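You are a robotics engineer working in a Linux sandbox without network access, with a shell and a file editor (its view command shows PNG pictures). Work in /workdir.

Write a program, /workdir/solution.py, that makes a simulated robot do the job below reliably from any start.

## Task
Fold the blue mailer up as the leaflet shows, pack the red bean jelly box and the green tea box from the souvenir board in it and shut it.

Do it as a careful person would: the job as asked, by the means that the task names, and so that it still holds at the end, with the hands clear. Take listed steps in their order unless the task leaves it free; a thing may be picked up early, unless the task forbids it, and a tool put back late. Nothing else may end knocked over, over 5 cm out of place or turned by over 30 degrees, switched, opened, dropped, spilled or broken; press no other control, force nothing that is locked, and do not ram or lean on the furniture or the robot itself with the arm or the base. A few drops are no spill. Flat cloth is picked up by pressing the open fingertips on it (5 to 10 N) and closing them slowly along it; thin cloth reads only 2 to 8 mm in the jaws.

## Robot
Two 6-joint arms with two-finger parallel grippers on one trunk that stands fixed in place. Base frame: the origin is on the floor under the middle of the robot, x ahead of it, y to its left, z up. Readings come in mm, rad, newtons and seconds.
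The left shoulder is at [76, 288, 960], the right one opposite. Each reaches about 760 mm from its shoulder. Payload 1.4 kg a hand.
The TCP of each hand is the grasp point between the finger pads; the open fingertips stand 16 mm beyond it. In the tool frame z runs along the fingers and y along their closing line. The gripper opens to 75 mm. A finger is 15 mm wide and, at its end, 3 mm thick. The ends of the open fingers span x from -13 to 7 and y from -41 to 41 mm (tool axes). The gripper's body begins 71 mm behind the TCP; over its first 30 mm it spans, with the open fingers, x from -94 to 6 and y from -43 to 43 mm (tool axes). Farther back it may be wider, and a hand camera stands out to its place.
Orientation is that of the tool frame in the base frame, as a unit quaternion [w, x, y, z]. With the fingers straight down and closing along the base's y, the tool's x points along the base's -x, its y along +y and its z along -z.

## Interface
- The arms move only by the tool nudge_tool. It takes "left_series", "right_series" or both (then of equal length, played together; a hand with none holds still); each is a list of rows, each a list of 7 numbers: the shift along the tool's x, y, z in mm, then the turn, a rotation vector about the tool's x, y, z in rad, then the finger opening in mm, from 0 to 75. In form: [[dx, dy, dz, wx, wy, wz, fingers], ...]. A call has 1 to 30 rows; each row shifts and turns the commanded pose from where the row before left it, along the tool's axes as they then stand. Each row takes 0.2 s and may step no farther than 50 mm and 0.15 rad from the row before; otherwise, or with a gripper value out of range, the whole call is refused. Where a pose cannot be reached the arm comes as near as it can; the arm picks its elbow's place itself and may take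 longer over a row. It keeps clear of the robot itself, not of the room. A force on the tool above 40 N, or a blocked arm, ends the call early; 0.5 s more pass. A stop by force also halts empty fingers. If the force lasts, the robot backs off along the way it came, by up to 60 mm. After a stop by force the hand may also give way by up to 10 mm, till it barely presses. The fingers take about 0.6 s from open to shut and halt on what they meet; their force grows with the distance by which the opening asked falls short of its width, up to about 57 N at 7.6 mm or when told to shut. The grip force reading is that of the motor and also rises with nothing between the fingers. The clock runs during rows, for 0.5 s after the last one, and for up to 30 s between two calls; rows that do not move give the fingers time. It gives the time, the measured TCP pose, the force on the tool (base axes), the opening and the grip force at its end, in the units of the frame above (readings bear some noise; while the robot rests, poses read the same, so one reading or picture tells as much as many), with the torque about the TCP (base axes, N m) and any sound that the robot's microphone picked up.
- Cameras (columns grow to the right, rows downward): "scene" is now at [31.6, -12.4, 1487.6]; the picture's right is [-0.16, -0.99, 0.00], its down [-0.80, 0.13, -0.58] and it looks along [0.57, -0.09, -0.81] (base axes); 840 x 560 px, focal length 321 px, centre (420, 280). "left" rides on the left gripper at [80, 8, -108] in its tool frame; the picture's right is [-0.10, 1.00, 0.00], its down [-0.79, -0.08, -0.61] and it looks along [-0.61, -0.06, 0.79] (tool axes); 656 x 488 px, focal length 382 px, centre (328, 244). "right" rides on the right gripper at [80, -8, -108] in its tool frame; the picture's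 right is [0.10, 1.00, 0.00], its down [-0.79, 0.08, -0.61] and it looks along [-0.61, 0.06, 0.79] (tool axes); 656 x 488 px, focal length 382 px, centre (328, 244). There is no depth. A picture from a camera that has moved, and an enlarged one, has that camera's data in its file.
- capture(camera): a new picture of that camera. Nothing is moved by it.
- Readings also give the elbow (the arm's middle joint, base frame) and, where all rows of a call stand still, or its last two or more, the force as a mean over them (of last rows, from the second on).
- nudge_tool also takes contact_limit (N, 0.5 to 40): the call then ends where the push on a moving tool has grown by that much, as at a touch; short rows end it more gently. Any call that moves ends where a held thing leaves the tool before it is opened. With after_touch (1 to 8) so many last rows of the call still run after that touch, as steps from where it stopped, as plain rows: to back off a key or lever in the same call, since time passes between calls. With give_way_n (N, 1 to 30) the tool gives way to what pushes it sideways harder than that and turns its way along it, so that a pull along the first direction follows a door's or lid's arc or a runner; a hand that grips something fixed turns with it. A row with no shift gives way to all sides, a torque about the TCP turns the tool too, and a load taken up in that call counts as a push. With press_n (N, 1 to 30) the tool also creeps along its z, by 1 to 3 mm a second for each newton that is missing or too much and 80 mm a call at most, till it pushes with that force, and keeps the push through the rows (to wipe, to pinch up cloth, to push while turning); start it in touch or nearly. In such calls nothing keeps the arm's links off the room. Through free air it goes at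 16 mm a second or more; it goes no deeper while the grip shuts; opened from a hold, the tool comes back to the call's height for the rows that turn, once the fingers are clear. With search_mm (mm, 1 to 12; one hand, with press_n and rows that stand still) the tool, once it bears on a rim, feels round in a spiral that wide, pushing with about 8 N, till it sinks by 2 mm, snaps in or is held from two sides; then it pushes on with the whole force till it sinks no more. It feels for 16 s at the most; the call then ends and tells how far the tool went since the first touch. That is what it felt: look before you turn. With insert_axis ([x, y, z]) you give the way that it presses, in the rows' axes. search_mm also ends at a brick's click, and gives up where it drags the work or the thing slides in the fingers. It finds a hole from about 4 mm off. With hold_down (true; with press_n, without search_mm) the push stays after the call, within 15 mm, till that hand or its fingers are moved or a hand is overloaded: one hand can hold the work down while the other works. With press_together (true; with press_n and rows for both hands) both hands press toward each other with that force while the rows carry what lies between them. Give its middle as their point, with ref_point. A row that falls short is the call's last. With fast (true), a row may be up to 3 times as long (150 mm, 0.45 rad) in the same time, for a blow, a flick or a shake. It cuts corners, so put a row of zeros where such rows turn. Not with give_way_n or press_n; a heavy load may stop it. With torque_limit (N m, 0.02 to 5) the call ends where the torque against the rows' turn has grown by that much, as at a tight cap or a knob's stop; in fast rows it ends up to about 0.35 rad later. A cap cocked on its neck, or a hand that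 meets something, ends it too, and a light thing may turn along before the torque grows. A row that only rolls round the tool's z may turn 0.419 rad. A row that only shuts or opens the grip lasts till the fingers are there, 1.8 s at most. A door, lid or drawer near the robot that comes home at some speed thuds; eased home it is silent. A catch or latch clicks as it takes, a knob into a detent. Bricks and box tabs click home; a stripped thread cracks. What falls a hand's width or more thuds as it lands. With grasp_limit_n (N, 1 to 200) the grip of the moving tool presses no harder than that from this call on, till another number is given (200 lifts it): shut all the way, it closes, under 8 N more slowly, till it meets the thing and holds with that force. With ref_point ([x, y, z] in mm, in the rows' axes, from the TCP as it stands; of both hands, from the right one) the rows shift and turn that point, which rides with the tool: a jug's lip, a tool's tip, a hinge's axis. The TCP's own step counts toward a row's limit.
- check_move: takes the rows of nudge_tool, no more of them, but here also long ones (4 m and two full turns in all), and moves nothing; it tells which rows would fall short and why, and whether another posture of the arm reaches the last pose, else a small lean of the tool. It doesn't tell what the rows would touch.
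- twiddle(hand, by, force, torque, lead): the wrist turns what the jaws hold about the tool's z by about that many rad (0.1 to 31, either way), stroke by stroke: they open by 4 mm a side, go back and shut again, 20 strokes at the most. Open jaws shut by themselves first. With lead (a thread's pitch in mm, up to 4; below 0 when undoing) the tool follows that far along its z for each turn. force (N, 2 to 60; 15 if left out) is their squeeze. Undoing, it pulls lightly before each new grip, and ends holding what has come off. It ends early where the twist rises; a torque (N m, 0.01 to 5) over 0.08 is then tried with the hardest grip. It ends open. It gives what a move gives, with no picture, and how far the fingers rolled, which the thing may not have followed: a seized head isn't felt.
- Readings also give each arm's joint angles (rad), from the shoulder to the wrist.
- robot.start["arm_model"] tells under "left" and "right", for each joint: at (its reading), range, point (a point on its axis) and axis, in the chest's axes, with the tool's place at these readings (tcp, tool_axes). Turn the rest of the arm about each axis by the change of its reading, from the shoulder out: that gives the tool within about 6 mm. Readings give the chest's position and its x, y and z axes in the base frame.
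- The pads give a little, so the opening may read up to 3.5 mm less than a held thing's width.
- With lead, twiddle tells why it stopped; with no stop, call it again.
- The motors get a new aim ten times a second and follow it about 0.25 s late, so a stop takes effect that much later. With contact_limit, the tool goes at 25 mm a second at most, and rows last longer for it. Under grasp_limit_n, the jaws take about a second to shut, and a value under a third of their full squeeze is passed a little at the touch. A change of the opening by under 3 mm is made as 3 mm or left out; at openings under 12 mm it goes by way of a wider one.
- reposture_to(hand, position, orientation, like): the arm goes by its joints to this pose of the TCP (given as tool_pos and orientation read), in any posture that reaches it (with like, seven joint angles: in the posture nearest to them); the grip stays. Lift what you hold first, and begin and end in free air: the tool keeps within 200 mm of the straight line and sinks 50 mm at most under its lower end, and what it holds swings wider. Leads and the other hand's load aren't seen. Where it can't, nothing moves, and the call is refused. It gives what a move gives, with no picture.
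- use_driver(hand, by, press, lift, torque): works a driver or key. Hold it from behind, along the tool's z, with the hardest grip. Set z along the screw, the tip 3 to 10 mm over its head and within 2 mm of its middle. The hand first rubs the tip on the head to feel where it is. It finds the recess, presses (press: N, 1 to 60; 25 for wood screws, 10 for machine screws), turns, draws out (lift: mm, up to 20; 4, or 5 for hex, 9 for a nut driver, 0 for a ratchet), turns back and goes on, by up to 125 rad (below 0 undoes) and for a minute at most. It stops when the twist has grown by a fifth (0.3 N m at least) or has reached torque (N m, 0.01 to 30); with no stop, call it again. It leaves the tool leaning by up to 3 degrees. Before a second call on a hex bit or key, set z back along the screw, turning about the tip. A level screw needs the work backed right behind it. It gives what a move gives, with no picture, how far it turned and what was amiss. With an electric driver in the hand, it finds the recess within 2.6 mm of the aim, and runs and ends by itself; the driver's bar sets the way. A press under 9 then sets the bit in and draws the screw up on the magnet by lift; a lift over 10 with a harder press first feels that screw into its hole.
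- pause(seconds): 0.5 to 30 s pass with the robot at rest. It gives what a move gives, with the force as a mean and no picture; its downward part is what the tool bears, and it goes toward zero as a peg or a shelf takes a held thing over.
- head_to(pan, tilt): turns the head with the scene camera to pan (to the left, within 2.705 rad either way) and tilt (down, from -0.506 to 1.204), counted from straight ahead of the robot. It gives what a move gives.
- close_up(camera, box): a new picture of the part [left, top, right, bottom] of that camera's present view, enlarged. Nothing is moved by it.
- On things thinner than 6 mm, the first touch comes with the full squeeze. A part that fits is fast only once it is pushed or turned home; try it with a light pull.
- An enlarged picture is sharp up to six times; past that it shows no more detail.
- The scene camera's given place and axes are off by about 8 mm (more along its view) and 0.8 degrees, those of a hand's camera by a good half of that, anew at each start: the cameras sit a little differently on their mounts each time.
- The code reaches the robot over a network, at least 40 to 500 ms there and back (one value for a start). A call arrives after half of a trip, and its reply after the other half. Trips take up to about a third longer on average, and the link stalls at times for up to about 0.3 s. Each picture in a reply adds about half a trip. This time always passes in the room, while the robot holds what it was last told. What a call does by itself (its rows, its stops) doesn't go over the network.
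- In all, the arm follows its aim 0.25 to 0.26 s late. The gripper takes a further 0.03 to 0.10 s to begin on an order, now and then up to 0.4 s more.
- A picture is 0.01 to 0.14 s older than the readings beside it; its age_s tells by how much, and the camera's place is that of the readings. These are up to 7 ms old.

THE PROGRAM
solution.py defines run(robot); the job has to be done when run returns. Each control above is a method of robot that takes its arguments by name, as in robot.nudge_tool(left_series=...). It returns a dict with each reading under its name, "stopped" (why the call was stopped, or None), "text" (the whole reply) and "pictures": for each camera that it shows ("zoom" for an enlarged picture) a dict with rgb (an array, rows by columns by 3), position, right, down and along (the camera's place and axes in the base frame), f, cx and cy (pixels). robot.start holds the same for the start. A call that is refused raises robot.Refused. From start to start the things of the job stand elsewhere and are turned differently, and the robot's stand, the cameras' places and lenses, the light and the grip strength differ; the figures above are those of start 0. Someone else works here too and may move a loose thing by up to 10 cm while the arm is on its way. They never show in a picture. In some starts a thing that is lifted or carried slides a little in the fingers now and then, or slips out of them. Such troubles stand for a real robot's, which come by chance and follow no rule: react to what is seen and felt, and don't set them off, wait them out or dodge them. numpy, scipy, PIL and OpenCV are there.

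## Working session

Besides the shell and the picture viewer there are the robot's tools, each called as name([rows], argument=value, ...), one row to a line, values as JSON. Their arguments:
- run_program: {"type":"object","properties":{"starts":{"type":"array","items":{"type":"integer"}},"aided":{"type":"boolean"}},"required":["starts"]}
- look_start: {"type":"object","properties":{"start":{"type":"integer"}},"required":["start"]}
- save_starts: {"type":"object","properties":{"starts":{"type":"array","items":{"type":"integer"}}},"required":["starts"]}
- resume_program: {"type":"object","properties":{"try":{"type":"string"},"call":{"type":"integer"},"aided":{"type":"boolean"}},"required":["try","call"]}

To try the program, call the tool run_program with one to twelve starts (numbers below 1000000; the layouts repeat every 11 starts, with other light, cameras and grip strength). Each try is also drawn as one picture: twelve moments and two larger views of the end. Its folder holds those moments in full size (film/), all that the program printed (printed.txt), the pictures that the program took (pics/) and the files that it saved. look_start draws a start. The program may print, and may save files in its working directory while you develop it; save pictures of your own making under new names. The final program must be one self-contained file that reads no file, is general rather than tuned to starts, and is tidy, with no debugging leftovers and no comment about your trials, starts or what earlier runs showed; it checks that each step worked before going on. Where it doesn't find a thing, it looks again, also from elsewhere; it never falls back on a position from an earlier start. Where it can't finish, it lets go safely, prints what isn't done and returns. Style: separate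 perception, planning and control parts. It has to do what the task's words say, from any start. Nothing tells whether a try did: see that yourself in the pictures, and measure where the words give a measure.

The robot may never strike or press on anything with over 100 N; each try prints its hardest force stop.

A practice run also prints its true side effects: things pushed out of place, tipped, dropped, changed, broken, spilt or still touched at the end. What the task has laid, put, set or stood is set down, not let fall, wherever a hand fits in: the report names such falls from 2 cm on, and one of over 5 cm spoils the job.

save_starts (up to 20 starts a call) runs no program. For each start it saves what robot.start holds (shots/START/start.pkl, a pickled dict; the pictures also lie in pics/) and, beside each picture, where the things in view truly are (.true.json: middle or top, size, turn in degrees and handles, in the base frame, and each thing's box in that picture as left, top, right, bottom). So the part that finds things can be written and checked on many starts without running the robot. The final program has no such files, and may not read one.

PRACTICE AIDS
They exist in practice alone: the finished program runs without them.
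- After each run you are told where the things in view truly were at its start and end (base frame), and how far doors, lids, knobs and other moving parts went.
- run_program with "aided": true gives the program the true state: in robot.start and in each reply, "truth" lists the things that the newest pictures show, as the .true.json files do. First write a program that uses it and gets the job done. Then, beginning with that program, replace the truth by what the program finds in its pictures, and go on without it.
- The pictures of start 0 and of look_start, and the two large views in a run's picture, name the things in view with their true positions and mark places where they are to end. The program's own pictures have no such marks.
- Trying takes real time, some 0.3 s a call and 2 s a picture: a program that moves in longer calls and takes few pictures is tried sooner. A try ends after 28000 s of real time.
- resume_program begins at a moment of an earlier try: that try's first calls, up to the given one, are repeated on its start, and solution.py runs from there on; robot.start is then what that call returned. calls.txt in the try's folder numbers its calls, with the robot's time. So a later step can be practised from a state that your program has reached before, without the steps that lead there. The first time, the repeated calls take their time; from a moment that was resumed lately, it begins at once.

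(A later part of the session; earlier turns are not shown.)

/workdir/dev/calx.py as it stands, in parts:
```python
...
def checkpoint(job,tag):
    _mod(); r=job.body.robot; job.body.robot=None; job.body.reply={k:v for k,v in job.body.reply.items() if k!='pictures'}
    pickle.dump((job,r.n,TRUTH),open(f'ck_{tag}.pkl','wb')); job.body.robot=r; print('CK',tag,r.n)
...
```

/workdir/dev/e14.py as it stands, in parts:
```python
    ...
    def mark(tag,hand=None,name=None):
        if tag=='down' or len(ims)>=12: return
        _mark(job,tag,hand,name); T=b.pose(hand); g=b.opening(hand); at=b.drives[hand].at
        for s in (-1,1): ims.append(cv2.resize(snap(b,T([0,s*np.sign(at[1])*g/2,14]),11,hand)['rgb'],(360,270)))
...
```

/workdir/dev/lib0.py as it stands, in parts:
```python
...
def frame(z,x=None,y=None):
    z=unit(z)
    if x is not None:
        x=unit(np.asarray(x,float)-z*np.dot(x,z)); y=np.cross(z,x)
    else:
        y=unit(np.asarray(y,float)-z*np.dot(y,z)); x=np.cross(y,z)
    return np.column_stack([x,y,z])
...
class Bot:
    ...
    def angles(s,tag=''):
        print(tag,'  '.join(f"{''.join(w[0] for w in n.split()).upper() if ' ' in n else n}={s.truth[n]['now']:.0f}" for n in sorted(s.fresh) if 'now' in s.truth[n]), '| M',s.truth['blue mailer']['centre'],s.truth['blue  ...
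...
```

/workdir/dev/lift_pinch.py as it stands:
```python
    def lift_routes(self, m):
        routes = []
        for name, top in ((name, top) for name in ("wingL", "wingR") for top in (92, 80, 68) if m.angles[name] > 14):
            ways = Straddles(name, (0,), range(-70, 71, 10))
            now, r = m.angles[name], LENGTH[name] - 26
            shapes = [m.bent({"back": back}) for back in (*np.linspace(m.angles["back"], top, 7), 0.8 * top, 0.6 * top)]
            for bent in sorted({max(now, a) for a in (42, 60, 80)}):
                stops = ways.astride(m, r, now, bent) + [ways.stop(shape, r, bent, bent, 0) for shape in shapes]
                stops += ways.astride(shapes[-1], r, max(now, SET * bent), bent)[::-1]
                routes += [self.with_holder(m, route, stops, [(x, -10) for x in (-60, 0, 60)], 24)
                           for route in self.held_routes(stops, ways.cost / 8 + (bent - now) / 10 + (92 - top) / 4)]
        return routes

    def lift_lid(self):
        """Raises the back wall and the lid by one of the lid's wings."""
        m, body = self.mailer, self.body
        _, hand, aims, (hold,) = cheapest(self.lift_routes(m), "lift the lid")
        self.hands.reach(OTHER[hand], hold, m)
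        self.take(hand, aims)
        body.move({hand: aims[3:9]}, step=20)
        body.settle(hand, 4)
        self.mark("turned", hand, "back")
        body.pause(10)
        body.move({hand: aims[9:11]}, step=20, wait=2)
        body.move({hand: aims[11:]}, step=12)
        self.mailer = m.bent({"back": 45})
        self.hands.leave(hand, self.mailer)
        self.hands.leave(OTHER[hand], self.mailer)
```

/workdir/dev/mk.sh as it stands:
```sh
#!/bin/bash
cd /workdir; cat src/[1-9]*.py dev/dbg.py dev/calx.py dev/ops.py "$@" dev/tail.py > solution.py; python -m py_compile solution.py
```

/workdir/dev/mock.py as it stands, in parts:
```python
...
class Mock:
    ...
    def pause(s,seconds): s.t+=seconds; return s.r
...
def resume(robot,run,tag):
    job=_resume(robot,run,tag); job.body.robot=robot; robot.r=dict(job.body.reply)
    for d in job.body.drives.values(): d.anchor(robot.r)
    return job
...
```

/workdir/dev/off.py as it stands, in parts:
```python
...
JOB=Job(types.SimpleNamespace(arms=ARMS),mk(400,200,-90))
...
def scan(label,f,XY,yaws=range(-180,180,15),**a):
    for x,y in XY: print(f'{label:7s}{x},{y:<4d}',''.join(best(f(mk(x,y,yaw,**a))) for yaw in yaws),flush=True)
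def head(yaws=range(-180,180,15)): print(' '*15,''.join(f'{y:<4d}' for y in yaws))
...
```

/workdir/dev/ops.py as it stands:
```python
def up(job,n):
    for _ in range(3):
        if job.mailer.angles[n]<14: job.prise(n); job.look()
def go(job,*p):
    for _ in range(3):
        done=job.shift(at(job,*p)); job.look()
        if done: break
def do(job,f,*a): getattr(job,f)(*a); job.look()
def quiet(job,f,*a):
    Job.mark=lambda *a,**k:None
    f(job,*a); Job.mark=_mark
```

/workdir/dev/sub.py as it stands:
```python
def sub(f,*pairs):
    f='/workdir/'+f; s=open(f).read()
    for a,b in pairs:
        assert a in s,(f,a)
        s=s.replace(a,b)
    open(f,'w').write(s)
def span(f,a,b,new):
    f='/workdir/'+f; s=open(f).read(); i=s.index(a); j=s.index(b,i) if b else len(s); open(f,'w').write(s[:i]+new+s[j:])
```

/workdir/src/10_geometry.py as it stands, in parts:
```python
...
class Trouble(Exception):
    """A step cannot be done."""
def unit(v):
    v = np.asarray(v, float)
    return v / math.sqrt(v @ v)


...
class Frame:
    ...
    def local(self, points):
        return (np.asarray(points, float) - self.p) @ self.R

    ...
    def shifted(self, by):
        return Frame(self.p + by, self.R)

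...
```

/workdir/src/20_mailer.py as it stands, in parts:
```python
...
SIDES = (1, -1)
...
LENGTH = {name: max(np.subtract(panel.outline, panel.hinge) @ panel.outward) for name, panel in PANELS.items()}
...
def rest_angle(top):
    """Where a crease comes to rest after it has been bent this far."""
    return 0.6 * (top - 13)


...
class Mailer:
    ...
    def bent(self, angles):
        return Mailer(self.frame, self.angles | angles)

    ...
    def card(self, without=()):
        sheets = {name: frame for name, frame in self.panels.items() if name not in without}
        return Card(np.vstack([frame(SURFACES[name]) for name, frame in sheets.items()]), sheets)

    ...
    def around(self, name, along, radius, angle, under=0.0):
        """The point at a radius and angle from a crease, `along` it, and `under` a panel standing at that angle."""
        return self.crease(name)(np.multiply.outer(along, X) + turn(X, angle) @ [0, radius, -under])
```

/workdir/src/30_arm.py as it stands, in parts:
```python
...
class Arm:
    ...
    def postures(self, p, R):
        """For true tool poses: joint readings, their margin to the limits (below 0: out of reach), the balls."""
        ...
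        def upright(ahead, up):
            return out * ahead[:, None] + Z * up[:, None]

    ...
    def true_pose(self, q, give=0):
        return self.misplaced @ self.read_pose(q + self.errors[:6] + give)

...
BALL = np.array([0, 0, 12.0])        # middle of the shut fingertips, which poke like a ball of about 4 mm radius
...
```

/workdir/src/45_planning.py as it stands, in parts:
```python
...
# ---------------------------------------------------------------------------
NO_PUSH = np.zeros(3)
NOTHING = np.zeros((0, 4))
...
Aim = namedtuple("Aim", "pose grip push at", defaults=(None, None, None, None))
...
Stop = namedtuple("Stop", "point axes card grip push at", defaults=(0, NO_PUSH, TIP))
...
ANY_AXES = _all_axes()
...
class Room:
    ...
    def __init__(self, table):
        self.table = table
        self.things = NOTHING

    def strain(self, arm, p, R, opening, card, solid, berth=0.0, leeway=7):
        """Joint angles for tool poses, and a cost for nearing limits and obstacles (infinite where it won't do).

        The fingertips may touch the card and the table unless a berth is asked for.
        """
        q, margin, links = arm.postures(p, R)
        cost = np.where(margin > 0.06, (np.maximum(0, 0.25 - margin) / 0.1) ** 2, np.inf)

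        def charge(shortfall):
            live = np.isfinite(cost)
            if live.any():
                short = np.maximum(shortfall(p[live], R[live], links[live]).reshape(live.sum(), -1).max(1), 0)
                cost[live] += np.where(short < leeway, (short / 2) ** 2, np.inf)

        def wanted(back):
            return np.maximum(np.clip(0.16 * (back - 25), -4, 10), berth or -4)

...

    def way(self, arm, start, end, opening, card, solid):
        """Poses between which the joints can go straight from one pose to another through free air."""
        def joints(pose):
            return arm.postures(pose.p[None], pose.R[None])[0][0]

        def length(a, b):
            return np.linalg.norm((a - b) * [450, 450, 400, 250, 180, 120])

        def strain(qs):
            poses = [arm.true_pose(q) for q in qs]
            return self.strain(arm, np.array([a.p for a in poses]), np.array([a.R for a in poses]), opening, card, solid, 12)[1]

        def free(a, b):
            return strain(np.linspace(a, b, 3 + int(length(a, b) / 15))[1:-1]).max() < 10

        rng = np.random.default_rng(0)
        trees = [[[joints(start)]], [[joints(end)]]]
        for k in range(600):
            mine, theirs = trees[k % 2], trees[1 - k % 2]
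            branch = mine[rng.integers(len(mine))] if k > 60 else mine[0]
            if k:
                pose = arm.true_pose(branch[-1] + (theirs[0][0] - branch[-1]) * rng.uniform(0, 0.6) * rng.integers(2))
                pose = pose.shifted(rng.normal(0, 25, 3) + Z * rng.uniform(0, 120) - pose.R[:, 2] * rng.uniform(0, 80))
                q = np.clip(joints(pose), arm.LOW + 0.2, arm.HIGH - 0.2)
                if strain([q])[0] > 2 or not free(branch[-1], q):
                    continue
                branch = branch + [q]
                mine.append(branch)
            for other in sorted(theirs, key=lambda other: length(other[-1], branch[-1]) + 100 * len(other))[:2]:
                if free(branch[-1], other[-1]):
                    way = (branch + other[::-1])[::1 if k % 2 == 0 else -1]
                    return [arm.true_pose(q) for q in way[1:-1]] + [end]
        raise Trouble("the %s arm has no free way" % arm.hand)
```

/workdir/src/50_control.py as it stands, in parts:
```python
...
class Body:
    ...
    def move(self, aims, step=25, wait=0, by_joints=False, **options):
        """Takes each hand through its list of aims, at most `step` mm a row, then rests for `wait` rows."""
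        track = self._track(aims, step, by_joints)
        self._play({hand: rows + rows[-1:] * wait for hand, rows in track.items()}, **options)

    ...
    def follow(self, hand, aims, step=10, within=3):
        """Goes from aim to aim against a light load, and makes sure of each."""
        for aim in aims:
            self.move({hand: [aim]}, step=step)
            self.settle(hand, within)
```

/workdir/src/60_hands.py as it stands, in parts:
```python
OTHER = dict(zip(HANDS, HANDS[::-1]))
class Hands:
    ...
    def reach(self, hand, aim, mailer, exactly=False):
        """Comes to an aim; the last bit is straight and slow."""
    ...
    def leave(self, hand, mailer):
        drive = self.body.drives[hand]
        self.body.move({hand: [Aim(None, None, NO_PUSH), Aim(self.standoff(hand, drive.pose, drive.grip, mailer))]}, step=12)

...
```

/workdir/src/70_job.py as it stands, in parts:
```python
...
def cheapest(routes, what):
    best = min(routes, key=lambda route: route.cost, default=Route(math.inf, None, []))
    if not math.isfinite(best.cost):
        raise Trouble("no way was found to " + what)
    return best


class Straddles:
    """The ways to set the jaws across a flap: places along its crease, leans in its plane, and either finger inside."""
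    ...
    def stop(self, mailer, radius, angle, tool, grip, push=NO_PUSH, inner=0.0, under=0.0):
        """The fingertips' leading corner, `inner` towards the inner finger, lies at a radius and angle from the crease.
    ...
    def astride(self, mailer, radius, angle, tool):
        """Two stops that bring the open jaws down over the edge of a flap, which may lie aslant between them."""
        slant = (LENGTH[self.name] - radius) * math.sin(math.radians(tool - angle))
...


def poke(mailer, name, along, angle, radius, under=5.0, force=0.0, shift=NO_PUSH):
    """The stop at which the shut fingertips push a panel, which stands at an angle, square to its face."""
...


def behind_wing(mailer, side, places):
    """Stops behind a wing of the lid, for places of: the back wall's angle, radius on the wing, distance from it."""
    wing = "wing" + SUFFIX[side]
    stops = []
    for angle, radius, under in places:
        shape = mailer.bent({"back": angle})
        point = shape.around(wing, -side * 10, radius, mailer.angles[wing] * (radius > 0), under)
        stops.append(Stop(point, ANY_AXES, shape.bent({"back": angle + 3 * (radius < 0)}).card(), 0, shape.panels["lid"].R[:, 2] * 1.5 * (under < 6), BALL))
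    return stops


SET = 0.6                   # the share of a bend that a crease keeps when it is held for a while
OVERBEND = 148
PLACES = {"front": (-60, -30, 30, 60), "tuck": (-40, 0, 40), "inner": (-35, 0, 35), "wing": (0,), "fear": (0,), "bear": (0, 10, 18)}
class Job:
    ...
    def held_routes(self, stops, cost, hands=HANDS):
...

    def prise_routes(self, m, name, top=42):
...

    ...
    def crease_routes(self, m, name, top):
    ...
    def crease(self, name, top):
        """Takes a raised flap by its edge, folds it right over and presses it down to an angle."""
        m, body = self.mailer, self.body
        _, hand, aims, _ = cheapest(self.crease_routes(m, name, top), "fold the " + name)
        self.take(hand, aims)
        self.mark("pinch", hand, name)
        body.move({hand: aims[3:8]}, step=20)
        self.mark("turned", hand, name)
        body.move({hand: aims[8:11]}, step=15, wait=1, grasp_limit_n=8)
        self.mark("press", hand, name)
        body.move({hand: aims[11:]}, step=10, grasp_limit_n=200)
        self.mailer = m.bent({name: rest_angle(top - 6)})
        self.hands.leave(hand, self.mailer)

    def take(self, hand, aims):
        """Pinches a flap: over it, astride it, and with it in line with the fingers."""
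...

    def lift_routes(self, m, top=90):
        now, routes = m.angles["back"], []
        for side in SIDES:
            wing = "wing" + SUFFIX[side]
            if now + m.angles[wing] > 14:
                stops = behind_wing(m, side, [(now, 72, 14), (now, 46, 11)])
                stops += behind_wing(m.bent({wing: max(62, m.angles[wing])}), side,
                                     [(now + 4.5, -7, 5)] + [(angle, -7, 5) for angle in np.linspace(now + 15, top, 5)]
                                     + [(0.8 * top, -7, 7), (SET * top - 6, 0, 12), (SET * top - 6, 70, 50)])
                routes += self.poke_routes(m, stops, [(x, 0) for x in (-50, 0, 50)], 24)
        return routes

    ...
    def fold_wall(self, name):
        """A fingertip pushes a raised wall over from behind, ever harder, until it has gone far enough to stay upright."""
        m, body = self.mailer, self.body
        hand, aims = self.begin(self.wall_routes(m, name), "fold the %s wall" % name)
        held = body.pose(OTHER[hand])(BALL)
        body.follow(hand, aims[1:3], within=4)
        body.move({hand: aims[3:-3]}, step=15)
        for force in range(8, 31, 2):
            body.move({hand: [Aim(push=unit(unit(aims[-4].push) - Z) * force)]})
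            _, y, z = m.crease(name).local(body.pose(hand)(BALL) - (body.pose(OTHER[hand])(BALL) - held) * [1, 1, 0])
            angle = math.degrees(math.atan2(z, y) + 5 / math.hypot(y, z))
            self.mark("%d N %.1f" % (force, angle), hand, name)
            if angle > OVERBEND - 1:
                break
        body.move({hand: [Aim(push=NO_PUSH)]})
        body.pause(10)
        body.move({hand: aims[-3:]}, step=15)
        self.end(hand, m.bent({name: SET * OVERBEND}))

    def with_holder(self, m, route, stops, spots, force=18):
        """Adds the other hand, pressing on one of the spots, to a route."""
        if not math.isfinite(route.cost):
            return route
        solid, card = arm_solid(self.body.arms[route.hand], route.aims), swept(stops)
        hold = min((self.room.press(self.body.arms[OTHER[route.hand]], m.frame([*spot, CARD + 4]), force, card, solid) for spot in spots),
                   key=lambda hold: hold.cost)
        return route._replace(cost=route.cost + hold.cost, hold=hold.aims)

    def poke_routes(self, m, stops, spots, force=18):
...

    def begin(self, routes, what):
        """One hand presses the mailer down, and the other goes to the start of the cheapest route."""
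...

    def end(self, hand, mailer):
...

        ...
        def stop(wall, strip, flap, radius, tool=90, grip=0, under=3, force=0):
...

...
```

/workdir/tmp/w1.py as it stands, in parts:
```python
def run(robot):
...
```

```bash
cd /workdir && python - <<'E'
exec(open('/workdir/dev/sub.py').read())
span('src/45_planning.py','    def way(',None,'''    def way(self, arm, start, end, opening, card, solid):
        """Poses between which the joints can go straight from one pose to another through free air."""
        ends = [arm.postures(pose.p[None], pose.R[None])[0][0] for pose in (start, end)]
        scale = np.array([450, 450, 400, 250, 180, 120])

        def length(a, b):
            return np.linalg.norm((a - b) * scale, axis=-1)

        def free_share(a, b, berth):
            qs = np.linspace(a, b, 3 + int(length(a, b) / 16))[1:-1]
            poses = [arm.true_pose(q) for q in qs]
            p, R = np.array([pose.p for pose in poses]), np.array([pose.R for pose in poses])
            midway = np.minimum(length(qs, ends[0]), length(qs, ends[1])) > 70
            blocked = np.zeros(len(qs), bool)
            for part, wanted in ((midway, berth), (~midway, 12)):
                if part.any():
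                    blocked[part] = self.strain(arm, p[part], R[part], opening, card, solid, wanted)[1] > 10
            return np.argmax(blocked) / (len(qs) + 1) if blocked.any() else 1

        trees = [[[q]] for q in ends]          # two trees of branches grow towards each other
        for k in range(700):
            berth = 28 if k < 120 else 14
            mine, theirs = trees[k % 2], trees[1 - k % 2]
            branch = mine[0]
            if k:
                pose = arm.true_pose(mine[self.rng.integers(len(mine))][-1] if k > 30 else branch[0])
                pose = pose.shifted(Z * self.rng.uniform(0, 130) - pose.R[:, 2] * self.rng.uniform(0, 90))
                q = arm.postures(pose.p[None], pose.R[None])[0][0] + self.rng.normal(0, min(15 + k, 110), 6) / scale
                q = np.clip(q + (theirs[0][0] - q) * self.rng.uniform() ** 2, arm.LOW + 0.2, arm.HIGH - 0.2)
                branch = min(mine, key=lambda branch: length(branch[-1], q))
                share = free_share(branch[-1], q, berth) - 0.15
                if share * length(branch[-1], q) < 20:
                    continue
                branch = branch + [branch[-1] + (q - branch[-1]) * share]
                mine.append(branch)
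            other = min(theirs, key=lambda other: length(other[-1], branch[-1]))
            if free_share(branch[-1], other[-1], berth) == 1:
                way = (branch + other[::-1])[::1 if k % 2 == 0 else -1]
                for i in range(len(way) - 2, 0, -1):
                    if free_share(way[i - 1], way[i + 1], berth) == 1:
                        del way[i]
                return [arm.true_pose(q) for q in way[1:-1]] + [end]
        raise Trouble("the %s arm has no free way" % arm.hand)


''')
sub('src/45_planning.py',('''        self.things = NOTHING
''','''        self.things = NOTHING
        self.rng = np.random.default_rng(0)
'''),('''(np.maximum(0, 0.25 - margin) / 0.1) ** 2, np.inf)
''','''(np.maximum(0, 0.25 - margin) / 0.1) ** 2, np.inf)
        cost += np.maximum(0, -arm.side * q[:, 0] - 0.7) ** 2
'''))
sub('src/70_job.py',('''            if angle > OVERBEND - 1:
                break
        body.move({hand: [Aim(push=NO_PUSH)]})
        body.pause(10)
''','''            if angle > OVERBEND + 2:
                break
        body.pause(10)
        self.mark("held", hand, name)
'''))
E
cat > dev/e24.py <<'E'
def run(robot):
    job=resume(robot,'054','b')
    do(job,'lift_lid')
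    assert job.mailer.angles['back']>30
    do(job,'fold_wall','back'); checkpoint(job,'b')
    assert job.mailer.angles['back']>75
    do(job,'fold_wall','front'); checkpoint(job,'c')
    quiet(job,go,400,190,-90)
    for n in ('wingL','wingR'): do(job,'sweep',n,-8,0)
    for n in ('bearL','bearR','fearL','fearR'): do(job,'sweep',n,148,89)
    checkpoint(job,'d')
E
OMP_NUM_THREADS=1 python dev/mock.py tmp/w1.py 10 | tail -1; OMP_NUM_THREADS=1 python dev/mock.py dev/e24.py 10 && dev/mk.sh dev/e24.py
```

```text
ok 2 calls 8s cpu 2
start 10 [lift the lid: r2] [fold the back wall: r-0] [fold the front wall: l-0] [move the mailer: r7] [fold the flap wingL: l-0] [fold the flap wingR: r-0] [fold the flap bearL: l1] [fold the flap bearR: r1] [fold the flap fearL: l-0] [fold the flap fearR: r0] EXC AttributeError("'Room' object has no attribute 'rng'") [('run', 10), ('do', 8), ('sweep', 269), ('begin', 247), ('reach', 30), ('travel', 20), ('way', 232)]
246 calls 488s cpu 12
```

```bash
cd /workdir && sed -i '/self.rng = np.random.default_rng(0)/d; s/self\.rng\./RANDOM./g' src/45_planning.py && sed -i 's/^NO_PUSH = np.zeros(3)/RANDOM = np.random.default_rng(0)\nNO_PUSH = np.zeros(3)/' src/45_planning.py && OMP_NUM_THREADS=1 python dev/mock.py dev/e24.py 10 && dev/mk.sh dev/e24.py
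```

```text
start 10 [lift the lid: r2] [fold the back wall: r-0] [fold the front wall: l-0] [move the mailer: r7] [fold the flap wingL: l-0] [fold the flap wingR: r-0] [fold the flap bearL: l1] [fold the flap bearR: r1] [fold the flap fearL: l-0] [fold the flap fearR: r0] ok 280 calls 545s cpu 12
```

resume_program(try="054_start10", call=115, aided=true)

```text
start 10: the program ran to its end; ended at 590 s after 137 calls; force stops 0; side effects: none; picture: runs/056_start10/film.png
truly, at the start (base frame, mm): blue mailer middle [426.0, 267.0, 747.0], turned -61.0 degrees; red bean jelly box middle [577.0, -98.0, 762.0], turned 8.0 degrees; blue mailer inside top [430.0, 269.0, 748.0], turned -61.0 degrees; green tea box middle [564.0, -5.0, 761.0], turned 8.0 degrees; blue mailer front wall middle [349.0, 224.0, 747.0], turned to 0.0 degrees (shut 90.0, open 0.0); blue mailer left front ear middle [294.0, 325.0, 747.0], turned to -0.0 degrees (shut 90.0, open 0.0); blue mailer left outer wall middle [365.0, 377.0, 747.0], turned to -0.0 degrees (shut 90.0, open 0.0); blue mailer right front ear middle [406.0, 124.0, 747.0], turned to -0.0 degrees (shut 90.0, open 0.0); blue mailer left wall top middle [347.0, 409.0, 747.0], turned to 0.0 degrees (shut 90.0, open 0.0); blue mailer left inner wall middle [330.0, 439.0, 747.0], turned to 0.0 degrees (shut 90.0, open 0.0); blue mailer right outer wall middle [488.0, 157.0, 747.0], turned to -0.0 degrees (shut 90.0, open 0.0); blue mailer back wall middle [504.0, 311.0, 747.0], turned to -0.0 degrees (shut 90.0, open 0.0); blue mailer left back ear middle [447.0, 411.0, 747.0], turned to 0.0 degrees (shut 90.0, open 0.0); blue mailer right wall top middle [505.0, 126.0, 747.0], turned to 0.0 degrees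 (shut 90.0, open 0.0); blue mailer right back ear middle [559.0, 210.0, 747.0], turned to 0.0 degrees (shut 90.0, open 0.0); blue mailer right inner wall middle [523.0, 95.0, 747.0], turned to 0.0 degrees (shut 90.0, open 0.0)
truly, at the end (base frame, mm): blue mailer middle [427.0, 196.0, 747.0], turned -93.0 degrees; red bean jelly box middle [577.0, -98.0, 762.0], turned 8.0 degrees; blue mailer inside top [431.0, 196.0, 748.0], turned -93.0 degrees; green tea box middle [564.0, -5.0, 761.0], turned 8.0 degrees; blue mailer left front ear middle [351.0, 315.0, 765.0], turned to 0.0 degrees (shut 90.0, open 0.0); blue mailer left inner wall middle [437.0, 391.0, 756.0], turned to 16.7 degrees (shut 90.0, open 0.0); blue mailer left wall top middle [436.0, 358.0, 747.0], turned to 0.5 degrees (shut 90.0, open 0.0); blue mailer left outer wall middle [434.0, 322.0, 747.0], turned to 0.0 degrees (shut 90.0, open 0.0); blue mailer front wall middle [345.0, 200.0, 766.0], turned to 35.3 degrees (shut 90.0, open 0.0); blue mailer left back ear middle [513.0, 307.0, 768.0], turned to -5.2 degrees (shut 90.0, open 0.0); blue mailer left lid wing middle [569.0, 294.0, 837.0], turned to 15.1 degrees (shut 90.0, open 0.0); blue mailer back wall middle [506.0, 192.0, 771.0], turned to 46.3 degrees (shut 90.0, open 0.0); blue mailer lid middle [568.0, 189.0, 832.0], turned to -2.1 degrees (shut 90.0, open 0.0)
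truly, parts that move: blue mailer front wall turns from 90 (shut) to 0 (open) degrees: 0 at the start, 0 to 85 on the way, 35.3 at the end; blue mailer left front ear turns from 90 (shut) to 0 (open) degrees: -0 at the start, -0 to -0 on the way, 0 at the end; blue mailer left outer wall turns from 90 (shut) to 0 (open) degrees: -0 at the start, -0.1 to 2.4 on the way, 0 at the end; blue mailer right front ear turns from 90 (shut) to 0 (open) degrees: -0 at the start, -0 to -0 on the way, 0 at the end; blue mailer left wall top turns from 90 (shut) to 0 (open) degrees: 0 at the start, 0 to 0.6 on the way, 0.5 at the end; blue mailer left inner wall turns from 90 (shut) to 0 (open) degrees: 0 at the start, 0 to 16.8 on the way, 16.7 at the end; blue mailer right outer wall turns from 90 (shut) to 0 (open) degrees: -0 at the start, -0.1 to 0.4 on the way, 0 at the end; blue mailer back wall turns from 90 (shut) to 0 (open) degrees: -0 at the start, -0 to 149.5 on the way, 46.3 at the end
under [[ 69.2 194.4   4.6] g0/39] back=3 front=32 innerL=17 lid=3 wingR=53 x=411 y=283 yaw=-103
up [[ 74.2  62.1 136.5] g0/38] back=94 lid=6 wingL=22 wingR=29 x=416 yaw=-100
LOOK  back=48 front=32 innerL=17 wingL=22 x=416 y=284 yaw=-100
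8 N 140.3 [[64.5 10.3 44.8] g0/38] back=139 bearL=-6 bearR=-6 lid=2
10 N 143.6 [[64.5  8.2 41.7] g0/38] back=141 bearL=-10 bearR=-10
12 N 146.3 [[65.   6.1 39.4] g0/38] back=144 bearL=-15 bearR=-15
14 N 149.9 [[65.3  3.7 36.3] g0/38] back=145 bearL=-20 bearR=-20
16 N 152.3 [[65.3  1.9 34.1] g0/37] back=147 bearL=-25 bearR=-25
held [[65.4  0.7 31.6] g0/38] back=150 bearL=-34 bearR=-33
LOOK  back=89 bearL=-17 front=32 innerL=17 wingL=22 wingR=28 x=415 y=283 yaw=-100
CK b 174
8 N 158.2 [[-46.9 -19.3  16. ] g0/43] back=86 bearR=-14 front=74 innerR=19 x=463 yaw=-117
held [[-46.9 -19.3  16. ] g0/43] 
LOOK  back=86 bearL=-17 front=41 innerL=17 wingL=22 wingR=28 x=464 y=283 yaw=-117
CK c 195
LOOK  back=81 bearL=-17 front=35 innerL=17 wingL=22 x=421 y=193 yaw=-92
in [[-125.4  125.9   99. ] g0/43] back=54 bearL=-9 bearR=-7 lid=-2 wingL=7 x=426 y=196
LOOK  back=66 bearL=-12 front=35 innerL=17 lid=-2 wingL=15 x=427 y=196 yaw=-93
in [[128.3 151.7  74.7] g0/38] back=33 bearL=-3 bearR=-3 wingR=8
LOOK  back=46 bearL=-5 front=35 innerL=17 lid=-2 wingL=15 x=427 y=196 yaw=-93
EXC Trouble('no way was found to fold the flap bearL') [('run', 1463), ('do', 1450), ('sweep', 1290), ('begin', 1266), ('cheapest', 1028)]
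```

```bash
cd /workdir && cp src/70_job.py dev/job_ctx7a.py && python - <<'E'
exec(open('/workdir/dev/sub.py').read())
span('src/70_job.py','def behind_wing','SET = 0.6','''def behind_tuck(mailer, side, places):
    """Stops behind the tuck flap's side edge, for places of: the back wall's angle, x, radius on the flap, distance from it."""
    stops = []
    for angle, x, radius, under in places:
        shape = mailer.bent({"back": angle})
        stops.append(Stop(shape.around("tuck", side * x, radius, mailer.angles["tuck"], under), ANY_AXES,
                          shape.bent({"back": angle + 2 * (under < 6)}).card(), 0, shape.panels["lid"].R[:, 2] * (under < 6), BALL))
    return stops


''')
span('src/70_job.py','    def lift_routes','    def with_holder','''    def lift_routes(self, m):
        now, routes = m.angles["back"], []
        for side in SIDES:
            for top in (95, 115):
                stops = behind_tuck(m, side, [(now, 95, 45, 10), (now, 66, 45, 9)]
                                    + [(angle, 66, r, 5) for angle, r in zip(np.linspace(now + 6, top, 6), (40, 35, 30, 25, 20, 20))]
                                    + [(0.8 * top, 66, 20, 5), (SET * top - 4, 70, 20, 5), (SET * top - 8, 105, 25, 10)])
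                routes += [route._replace(cost=route.cost + (115 - top) / 20)
                           for route in self.poke_routes(m, stops, [(x, -20) for x in (-50, 0, 50)], 24)]
        return routes

    def lift_lid(self):
        """A fingertip goes under the raised tuck flap and lifts the lid with the back wall."""
        m, body = self.mailer, self.body
        hand, aims = self.begin(self.lift_routes(m), "lift the lid")
        body.follow(hand, aims[1:3], within=3)
        self.mark("under", hand, "back")
        body.follow(hand, aims[3:-3], within=5)
        self.mark("up", hand, "back")
        body.pause(5)
        body.move({hand: aims[-3:]}, step=15)
        self.end(hand, m.bent({"back": 52}))

    def back_routes(self, m):
        now, routes = m.angles["back"], []
        for side in SIDES:
            stops = behind_tuck(m, side, [(now, 105, 25, 14), (now, 70, 20, 10)] + [(angle, 66, 20, 5) for angle in np.linspace(now + 5, 112, 3)])
            stops += [poke(m, "back", side * 60, *place) for place in ((120, 150, 5, 1), (130, 100, 5, 2), (OVERBEND, 55, 5, 4),
                                                                       (120, 110, 8), (100, 170, 8), (88, 200, 12))]
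            routes += self.poke_routes(m, stops, [(x, -33) for x in (-148, 148)], 24)
        return routes

    def fold_back(self):
        """A fingertip pushes the back wall over from behind, ever harder, until it has gone far enough to stay upright."""
        m, body = self.mailer, self.body
        hand, aims = self.begin(self.back_routes(m), "fold the back wall")
        held = body.pose(OTHER[hand])(BALL)
        body.follow(hand, aims[1:3], within=4)
        body.move({hand: aims[3:-3]}, step=15)
        for force in range(8, 31, 2):
            body.move({hand: [Aim(push=unit(unit(aims[-4].push) - Z) * force)]})
            _, y, z = m.crease("back").local(body.pose(hand)(BALL) - (body.pose(OTHER[hand])(BALL) - held) * [1, 1, 0])
            angle = math.degrees(math.atan2(z, y) + 5 / math.hypot(y, z))
            self.mark("%d N %.1f" % (force, angle), hand, "back")
            if angle > OVERBEND + 1:
                break
        body.pause(10)
        self.mark("held", hand, "back")
        body.move({hand: aims[-3:]}, step=15)
        self.end(hand, m.bent({"back": SET * OVERBEND}))

''')
sub('src/70_job.py',('''        self.mark("press", hand, name)
''','''        body.pause(8)
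        self.mark("press", hand, name)
'''),('m.bent({name: rest_angle(top - 6)})','m.bent({name: SET * (top - 6)})'))
E
cat > tmp/s1.py <<'E'
exec(open('/workdir/dev/off.py').read())
import sys
Y_=range(-180,61,15); head(Y_); XY=[(400,-100),(400,50),(400,150),(400,250)]
if sys.argv[1]=='0':
    scan('ptuck',lambda m:JOB.prise_routes(m,'tuck'),XY,Y_,front=35)
    scan('lift',JOB.lift_routes,XY,Y_,front=35,tuck=20)
else:
    scan('back',JOB.back_routes,XY,Y_,front=35,tuck=20,back=52)
    scan('front',lambda m:JOB.crease_routes(m,'front',146),XY,Y_,front=35,tuck=20,back=88)
E
(OMP_NUM_THREADS=1 python tmp/s1.py 0 > tmp/o0 & OMP_NUM_THREADS=1 python tmp/s1.py 1 > tmp/o1; wait; cat tmp/o0 tmp/o1)
```

```text
                -180-165-150-135-120-105-90 -75 -60 -45 -30 -15 0   15  30  45  60  
ptuck  400,-100 r0  r0  r0  r1  r7   .   .   .  l12 l5  l0  l0  l1  l1  r1  l4   .  
ptuck  400,50   r0  r0  r0  r1  r12  .   .   .  l8  l1  l0  l0  l0  l0  l0  l1   .  
ptuck  400,150  r1  r1  r1  r5  r17  .   .   .  l11 l1  l0  l0  l0  l0  l0  l1   .  
ptuck  400,250  l0  l0  l5  r12  .   .   .   .   .  l5  l0  l0  l0  l0  l0  l1   .  
lift   400,-100 r-0 r-0 r-0 r0  r0  r4   .  l2  l0  l0  l-0 l-0 l-0 l-0 l-0 l0   .  
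lift   400,50   r-0 r-0 r-0 r-0 r0  r1   .  l2  l0  l0  l-0 l-0 l-0 l-0 l-0 l1   .  
lift   400,150  r-0 r-0 r-0 r-0 r0  r4   .   .  l1  l0  l-0 l-0 l1  l1  l1  l2   .  
lift   400,250  r-0 r-0 r-0 r-0 r0   .   .   .   .  l1  l1  l1  l1  l1  l2  l4   .  
                -180-165-150-135-120-105-90 -75 -60 -45 -30 -15 0   15  30  45  60  
back   400,-100  .  r1  r-0 r-0 r-0 r-0 l-0 l-0 l-0 l-0 l-0 l-0 l3  l3  l-0 l-0 l-0 
back   400,50   r3  r-0 r-0 r-0 r-0 r-0 r-0 l-0 l-0 l-0 l-0 l-0 l4   .  l0  l-0 l-0 
back   400,150   .  r2  r-0 r-0 r-0 r-0 l0  l-0 l-0 l-0 l-0 l2   .  l14 l-0 l-0 l-0 
back   400,250   .  r5  r-0 r-0 r-0 r-0 r1  l-0 l-0 l-0 l-0 l5   .   .  l-0 l-0 l-0 
front  400,-100  .   .   .   .   .   .   .   .   .   .   .   .   .   .   .   .   .  
front  400,50    .   .   .   .   .   .   .   .   .   .   .   .   .   .   .   .   .  
front  400,150   .   .   .   .   .   .   .   .   .   .   .   .   .   .   .   .   .  
front  400,250   .   .   .   .   .   .   .   .   .   .   .   .   .   .   .   .   .  
```

```bash
cd /workdir && python - <<'E'
exec(open('/workdir/dev/sub.py').read())
span('src/70_job.py','    def back_routes','    def with_holder','''    def raise_routes(self, m, name):
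        ways = Straddles(name, PLACES[name.rstrip("LR")], range(-45, 46, 15))
        now, r = m.angles[name], LENGTH[name] - 22
        routes = []
        for first, last in sorted({(max(now, a), b) for a in (42, 65) for b in (100, 112)}):
            stops = ways.astride(m, r, now, first) + [ways.stop(m, r, angle, angle, 0, -Z * 3) for angle in np.linspace(first, last, 5)]
            stops += [ways.stop(m, r, 85, 85, 0, -Z * 2)] + ways.astride(m, r, SET * last, 75)[::-1]
            routes += self.held_routes(stops, ways.cost / 2 + (first - last + 70) / 20)
        return routes

    def raise_wall(self, name):
        """Takes a wall by its edge and turns it up far enough for a fingertip to get behind it."""
        m, body = self.mailer, self.body
        _, hand, aims, _ = cheapest(self.raise_routes(m, name), "raise the " + name)
        self.take(hand, aims)
        body.move({hand: aims[3:-3]}, step=20)
        self.mark("turned", hand, name)
        body.pause(5)
        body.move({hand: aims[-3:]}, step=12)
        self.mailer = m.bent({name: 58})
        self.hands.leave(hand, self.mailer)

    def wall_routes(self, m, name):
        now, routes = m.angles[name], []
        for side in SIDES:
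            if name == "back":
                stops = behind_tuck(m, side, [(now, 105, 25, 14), (now, 70, 20, 10)] + [(a, 66, 20, 5) for a in np.linspace(now + 5, 112, 3)])
                places = (120, 150, 5, 1), (130, 100, 5, 2), (OVERBEND, 55, 5, 4), (120, 110, 8), (100, 170, 8), (88, 200, 12)
            else:
                stops = [poke(m, name, side * 50, now, r, 10) for r in (85, 56)]
                places = [(a, 53, 5, 3) for a in np.linspace(now + 5, OVERBEND, 6)] + [(120, 55, 8), (100, 60, 8), (88, 80, 20)]
            stops += [poke(m, name, side * 50, *place) for place in places]
            routes += self.poke_routes(m, stops, [m.frame.local(m.crease(name)([x, -y, 0]))[:2] for x in (-148, -115, 115, 148) for y in (70, 90)], 24)
        return routes

    def fold_wall(self, name, top=OVERBEND):
        """A fingertip pushes a wall over from behind, ever harder, until it has gone far enough to stay upright."""
        m, body = self.mailer, self.body
        hand, aims = self.begin(self.wall_routes(m, name), "fold the %s wall" % name)
        held = body.pose(OTHER[hand])(BALL)
        body.follow(hand, aims[1:3], within=4)
        body.move({hand: aims[3:-3]}, step=15)
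        for force in range(8, 31, 2):
            body.move({hand: [Aim(push=unit(unit(aims[-4].push) - Z) * force)]})
            _, y, z = m.crease(name).local(body.pose(hand)(BALL) - (body.pose(OTHER[hand])(BALL) - held) * [1, 1, 0])
            angle = math.degrees(math.atan2(z, y) + 5 / math.hypot(y, z))
            self.mark("%d N %.1f" % (force, angle), hand, name)
            if angle > top + 1:
                break
        body.pause(10)
        self.mark("held", hand, name)
        body.move({hand: aims[-3:]}, step=15)
        self.end(hand, m.bent({name: SET * top}))

''')
E
cat > tmp/s1.py <<'E'
exec(open('/workdir/dev/off.py').read())
import sys
Y_=range(-180,61,15); head(Y_); XY=[(400,-100),(400,150),(400,250)]
if sys.argv[1]=='0':
    scan('raise',lambda m:JOB.raise_routes(m,'front'),XY,Y_,front=35,tuck=20,back=88)
else:
    scan('front',lambda m:JOB.wall_routes(m,'front'),XY,Y_,front=56,tuck=20,back=88)
E
(OMP_NUM_THREADS=1 python tmp/s1.py 0 > tmp/o0 & OMP_NUM_THREADS=1 python tmp/s1.py 1 > tmp/o1; wait; cat tmp/o0 tmp/o1)
cat > dev/e25.py <<'E'
def run(robot):
    job=begin(robot); quiet(job,up,'front'); quiet(job,go,395,190,-40); quiet(job,up,'tuck'); checkpoint(job,'a')
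    do(job,'lift_lid')
    assert job.mailer.angles['back']>30
    do(job,'fold_wall','back'); checkpoint(job,'b')
    assert job.mailer.angles['back']>75
    quiet(job,go,390,190,-85)
    for n in ('innerL','innerR'): quiet(job,up,n)
    do(job,'raise_wall','front')
    do(job,'fold_wall','front',143); checkpoint(job,'c')
    assert job.mailer.angles['front']>75
    for n in ('bearL','bearR','fearL','fearR'): do(job,'sweep',n,148,89)
    checkpoint(job,'d')
E
OMP_NUM_THREADS=1 python dev/mock.py dev/e25.py 10 && dev/mk.sh dev/e25.py
```

```text
                -180-165-150-135-120-105-90 -75 -60 -45 -30 -15 0   15  30  45  60  
raise  400,-100 r3  r2  r2  r2  l1  r2  r3  r2  r1  r1  r1  r1  r1  r1  r1  r2  r2  
raise  400,150  l1  l1  l1  l1  l1  l2  l3  l2  l1  l1  l1  l2  l2  l4  r5  r2  r4  
raise  400,250  l1  l1  l1  l1  l1  l2  l2  l2  l1  l1  l1  l1  l1  l2  l2  r3  r5  
                -180-165-150-135-120-105-90 -75 -60 -45 -30 -15 0   15  30  45  60  
front  400,-100 l-0 l-0 l-0 l-0 l-0 l-0 r-0 r-0 r-0 r-0 r-0 r-0 r-0 r-0 r-0 r-0 r-0 
front  400,150  l5  l0  l-0 l-0 l-0 l-0 l-0 l-0 r-0 r-0 r-0 r-0 r-0 r-0 r-0 r-0 r-0 
front  400,250   .  l12 l-0 l-0 l-0 l-0 l-0 l-0 l-0 r-0 r-0 r0  r-0 r-0 r-0 r-0 r-0 
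start 10 [raise the front: l1] [move the mailer: l5] [raise the tuck: l1] [lift the lid: l0] [fold the back wall: l-0] [move the mailer: l6] [raise the innerL: l5] [raise the innerR: l5] [raise the front: l4] [fold the front wall: l-0] [fold the flap bearL: l1] [fold the flap bearR: r1] [fold the flap fearL: l-0] [fold the flap fearR: r0] ok 296 calls 615s cpu 13
```

```bash
cd /workdir && sed -i 's/go,395,190,-40/go,390,250,-38/; s/go,390,190,-85/go,380,200,-92/' dev/e25.py && OMP_NUM_THREADS=1 python dev/mock.py dev/e25.py 10 && dev/mk.sh dev/e25.py
```

```text
start 10 [raise the front: l1] [move the mailer: l4] [raise the tuck: l1] [lift the lid: l-0] [fold the back wall: l-0] [move the mailer: l6] [raise the innerL: l5] [raise the innerR: l5] [raise the front: l14] [fold the front wall: l-0] [fold the flap bearL: l1] [fold the flap bearR: r1] [fold the flap fearL: l-0] [fold the flap fearR: r1] ok 298 calls 613s cpu 12
```

run_program(starts=[10], aided=true)

```text
start 10: the program ran to its end; ended at 210 s after 83 calls; force stops 0; side effects: none; picture: runs/057_start10/film.png
truly, at the start (base frame, mm): blue mailer middle [426.0, 267.0, 747.0], turned -61.0 degrees; red bean jelly box middle [577.0, -98.0, 762.0], turned 8.0 degrees; blue mailer inside top [430.0, 269.0, 748.0], turned -61.0 degrees; green tea box middle [564.0, -5.0, 761.0], turned 8.0 degrees; blue mailer front wall middle [349.0, 224.0, 747.0], turned to 0.0 degrees (shut 90.0, open 0.0); blue mailer left front ear middle [294.0, 325.0, 747.0], turned to -0.0 degrees (shut 90.0, open 0.0); blue mailer left outer wall middle [365.0, 377.0, 747.0], turned to -0.0 degrees (shut 90.0, open 0.0); blue mailer right front ear middle [406.0, 124.0, 747.0], turned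 to -0.0 degrees (shut 90.0, open 0.0); blue mailer left wall top middle [347.0, 409.0, 747.0], turned to 0.0 degrees (shut 90.0, open 0.0); blue mailer left inner wall middle [330.0, 439.0, 747.0], turned to 0.0 degrees (shut 90.0, open 0.0); blue mailer right outer wall middle [488.0, 157.0, 747.0], turned to -0.0 degrees (shut 90.0, open 0.0); blue mailer back wall middle [504.0, 311.0, 747.0], turned to -0.0 degrees (shut 90.0, open 0.0); blue mailer left back ear middle [447.0, 411.0, 747.0], turned to 0.0 degrees (shut 90.0, open 0.0); blue mailer right wall top middle [505.0, 126.0, 747.0], turned to 0.0 degrees (shut 90.0, open 0.0); blue mailer right back ear middle [559.0, 210.0, 747.0], turned to 0.0 degrees (shut 90.0, open 0.0); blue mailer right inner wall middle [523.0, 95.0, 747.0], turned to 0.0 degrees (shut 90.0, open 0.0)
truly, at the end (base frame, mm): blue mailer middle [400.0, 255.0, 747.0], turned -42.0 degrees; red bean jelly box middle [577.0, -98.0, 762.0], turned 8.0 degrees; blue mailer inside top [403.0, 258.0, 748.0], turned -42.0 degrees; green tea box middle [564.0, -5.0, 761.0], turned 8.0 degrees; blue mailer left inner wall middle [253.0, 386.0, 747.0], turned to -0.0 degrees (shut 90.0, open 0.0); blue mailer left wall top middle [279.0, 363.0, 747.0], turned to -0.0 degrees (shut 90.0, open 0.0); blue mailer left back ear middle [373.0, 397.0, 748.0], turned to 0.2 degrees (shut 90.0, open 0.0); blue mailer left lid wing middle [437.0, 455.0, 766.0], turned to 0.2 degrees (shut 90.0, open 0.0); blue mailer left outer wall middle [306.0, 339.0, 747.0], turned to 0.0 degrees (shut 90.0, open 0.0); blue mailer left front ear middle [257.0, 267.0, 757.0], turned to 0.0 degrees (shut 90.0, open 0.0); blue mailer lid middle [516.0, 384.0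, 766.0], turned to 17.8 degrees (shut 90.0, open 0.0); blue mailer back wall middle [460.0, 321.0, 748.0], turned to 1.2 degrees (shut 90.0, open 0.0); blue mailer tuck flap middle [565.0, 439.0, 802.0], turned to 21.0 degrees (shut 90.0, open 0.0); blue mailer front wall middle [342.0, 190.0, 757.0], turned to 19.0 degrees (shut 90.0, open 0.0); blue mailer right lid wing middle [595.0, 314.0, 766.0], turned to 0.0 degrees (shut 90.0, open 0.0); blue mailer right back ear middle [544.0, 243.0, 748.0], turned to 0.0 degrees (shut 90.0, open 0.0)
truly, parts that move: blue mailer front wall turns from 90 (shut) to 0 (open) degrees: 0 at the start, 0 to 39.2 on the way, 19 at the end; blue mailer left front ear turns from 90 (shut) to 0 (open) degrees: -0 at the start, -0 to -0 on the way, 0 at the end; blue mailer left outer wall turns from 90 (shut) to 0 (open) degrees: -0 at the start, -0 to 0.3 on the way, 0 at the end; blue mailer right front ear turns from 90 (shut) to 0 (open) degrees: -0 at the start, -0 to -0 on the way, 0 at the end; blue mailer left wall top turns from 90 (shut) to 0 (open) degrees: 0 at the start, 0 to 0 on the way, -0 at the end; blue mailer left inner wall turns from 90 (shut) to 0 (open) degrees: 0 at the start, 0 to 0 on the way, -0 at the end; blue mailer right outer wall turns from 90 (shut) to 0 (open) degrees: -0 at the start, -0 to -0 on the way, -0 at the end; blue mailer back wall turns from 90 (shut) to 0 (open) degrees: -0 at the start, -0 to 16 on the way, 1.2 at the end
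LOOK  x=426 y=267 yaw=-61
LOOK  front=7 x=427 y=268 yaw=-61
LOOK  front=20 x=429 y=268 yaw=-61
LOOK  front=19 x=400 y=255 yaw=-39
LOOK  front=19 tuck=21 x=397 y=251 yaw=-40
CK a 54
under [[-63.2 271.3  30.3] g0/44] back=2 lid=4 tuck=29 y=253
up [[-63.2 -30.3 175. ] g0/43] back=0 x=401 yaw=-42
LOOK  front=19 lid=18 tuck=21 x=400 y=255 yaw=-42
EXC AssertionError() [('run', 1472)]
```

```bash
cd /workdir && python - <<'E'
exec(open('/workdir/dev/sub.py').read())
span('src/70_job.py','def behind_tuck','SET = 0.6','')
span('src/70_job.py','    def lift_routes','    def raise_routes','''    def lift_routes(self, m):
        ways = Straddles("tuck", PLACES["tuck"], range(-45, 46, 15))
        back, lid, tuck = (m.angles[name] for name in ("back", "lid", "tuck"))
        routes = []
        for first, top in ((a, b) for a in (45, 70) for b in (130, 115)):
            stops = ways.astride(m, 36, tuck, max(tuck, first - back - lid))
            for angle, tool in np.linspace((back, max(back + lid + tuck, first)), (top, top), 8):
                shape = m.bent({"back": angle, "lid": lid if angle == back else 0})
                stops.append(ways.stop(shape, 36, tool - angle - shape.angles["lid"], tool - angle - shape.angles["lid"], 0,
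                                       shape.panels["lid"].R[:, 1] * 6 * (angle > back)))
            stops += [ways.stop(m.bent({"back": angle}), 36, 0, 0, 0) for angle in (0.85 * top, 0.7 * top)]
            stops += ways.astride(m.bent({"back": SET * top, "lid": 0}), 36, 10, 10)[::-1]
            routes += [self.with_holder(m, route, stops, [(x, -40) for x in (-60, 0, 60)], 24)
                       for route in self.held_routes(stops, ways.cost / 2 + np.abs(ways.along) / 20 + (first - top + 90) / 15)]
        return routes

    def lift_lid(self):
        """Takes the lid by its raised tuck flap and draws it up, taut, so that the back wall rises with it."""
        m, body = self.mailer, self.body
        _, hand, aims, (hold,) = cheapest(self.lift_routes(m), "lift the lid")
        self.hands.reach(OTHER[hand], hold, m)
        self.take(hand, aims)
        self.mark("taken", hand, "back")
        body.move({hand: aims[3:6]}, step=12)
        self.mark("half", hand, "back")
        body.move({hand: aims[6:-4]}, step=12)
        self.mark("up", hand, "back")
        body.move({hand: [Aim(push=NO_PUSH)]})
        body.pause(8)
        self.mark("held", hand, "back")
        body.move({hand: aims[-4:]}, step=15)
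        self.end(hand, m.bent({"back": 72, "tuck": 15}))

''')
sub('src/70_job.py',('''                stops = behind_tuck(m, side, [(now, 105, 25, 14), (now, 70, 20, 10)] + [(a, 66, 20, 5) for a in np.linspace(now + 5, 112, 3)])
                places = (120, 150, 5, 1), (130, 100, 5, 2), (OVERBEND, 55, 5, 4), (120, 110, 8), (100, 170, 8), (88, 200, 12)
''','''                stops = [poke(m, name, side * 50, now, 100, under) for under in (30, 12)]
                places = [(a, r, 5, 3) for a, r in np.linspace((now + 5, 100), (130, 80), 4)]
                places += [(OVERBEND, 55, 5, 4), (120, 80, 8), (100, 100, 8), (88, 120, 16)]
'''))
E
cat > tmp/s1.py <<'E'
exec(open('/workdir/dev/off.py').read())
import sys
Y_=range(-180,61,15); head(Y_); XY=[(400,-100),(400,150),(400,250)]
if sys.argv[1]=='0':
    scan('lift',JOB.lift_routes,XY,Y_,front=25,tuck=20)
else:
    scan('back',lambda m:JOB.wall_routes(m,'back'),XY,Y_,front=25,tuck=20,back=65)
E
(OMP_NUM_THREADS=1 python tmp/s1.py 0 > tmp/o0 & OMP_NUM_THREADS=1 python tmp/s1.py 1 > tmp/o1; wait; cat tmp/o0 tmp/o1)
sed -i "s/job=begin(robot).*/job=resume(robot,'057','a')/" dev/e25.py
OMP_NUM_THREADS=1 python dev/mock.py dev/e25.py 10 && dev/mk.sh dev/e25.py
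```

```text
                -180-165-150-135-120-105-90 -75 -60 -45 -30 -15 0   15  30  45  60  
lift   400,-100 r3  r3  r5  r6   .   .   .   .   .  l7  l7  l10  .   .   .   .   .  
lift   400,150   .   .  r10 r8   .   .   .   .   .  l6  l4  l3  l3  l5   .   .   .  
lift   400,250   .   .   .   .   .   .   .   .   .   .  l6  l5  l3  l4   .   .   .  
                -180-165-150-135-120-105-90 -75 -60 -45 -30 -15 0   15  30  45  60  
back   400,-100  .  r1  r-0 r-0 r-0 r4  l6  l0  l-0 l-0 l-0 l-0 l2  l3  l-0 l-0 l0  
back   400,150   .  r2  r-0 r-0 r-0 r0  r3   .  l0  l-0 l-0 l2   .  l14 l-0 l-0 l-0 
back   400,250   .  r5  r-0 r-0 r-0 r0   .   .   .  l0  l-0 l5   .   .  l-0 l-0 l-0 
start 10 EXC Trouble('no way was found to lift the lid') [('run', 3), ('do', 8), ('lift_lid', 178), ('cheapest', 33), ('cheapest', 7)]
0 calls 0s cpu 0
```

```bash
cd /workdir && sed -i "s/job=resume(robot,'057','a')/job=resume(robot,'057','a'); quiet(job,go,385,235,-27); checkpoint(job,'a')/" dev/e25.py
OMP_NUM_THREADS=1 python dev/mock.py dev/e25.py 10 && dev/mk.sh dev/e25.py
```

```text
start 10 [move the mailer: r4] [lift the lid: l4] [fold the back wall: l-0] [move the mailer: l6] [raise the innerL: l5] [raise the innerR: l5] [raise the front: l13] [fold the front wall: l-0] [fold the flap bearL: l1] [fold the flap bearR: r1] [fold the flap fearL: l-0] [fold the flap fearR: r1] ok 264 calls 548s cpu 13
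```

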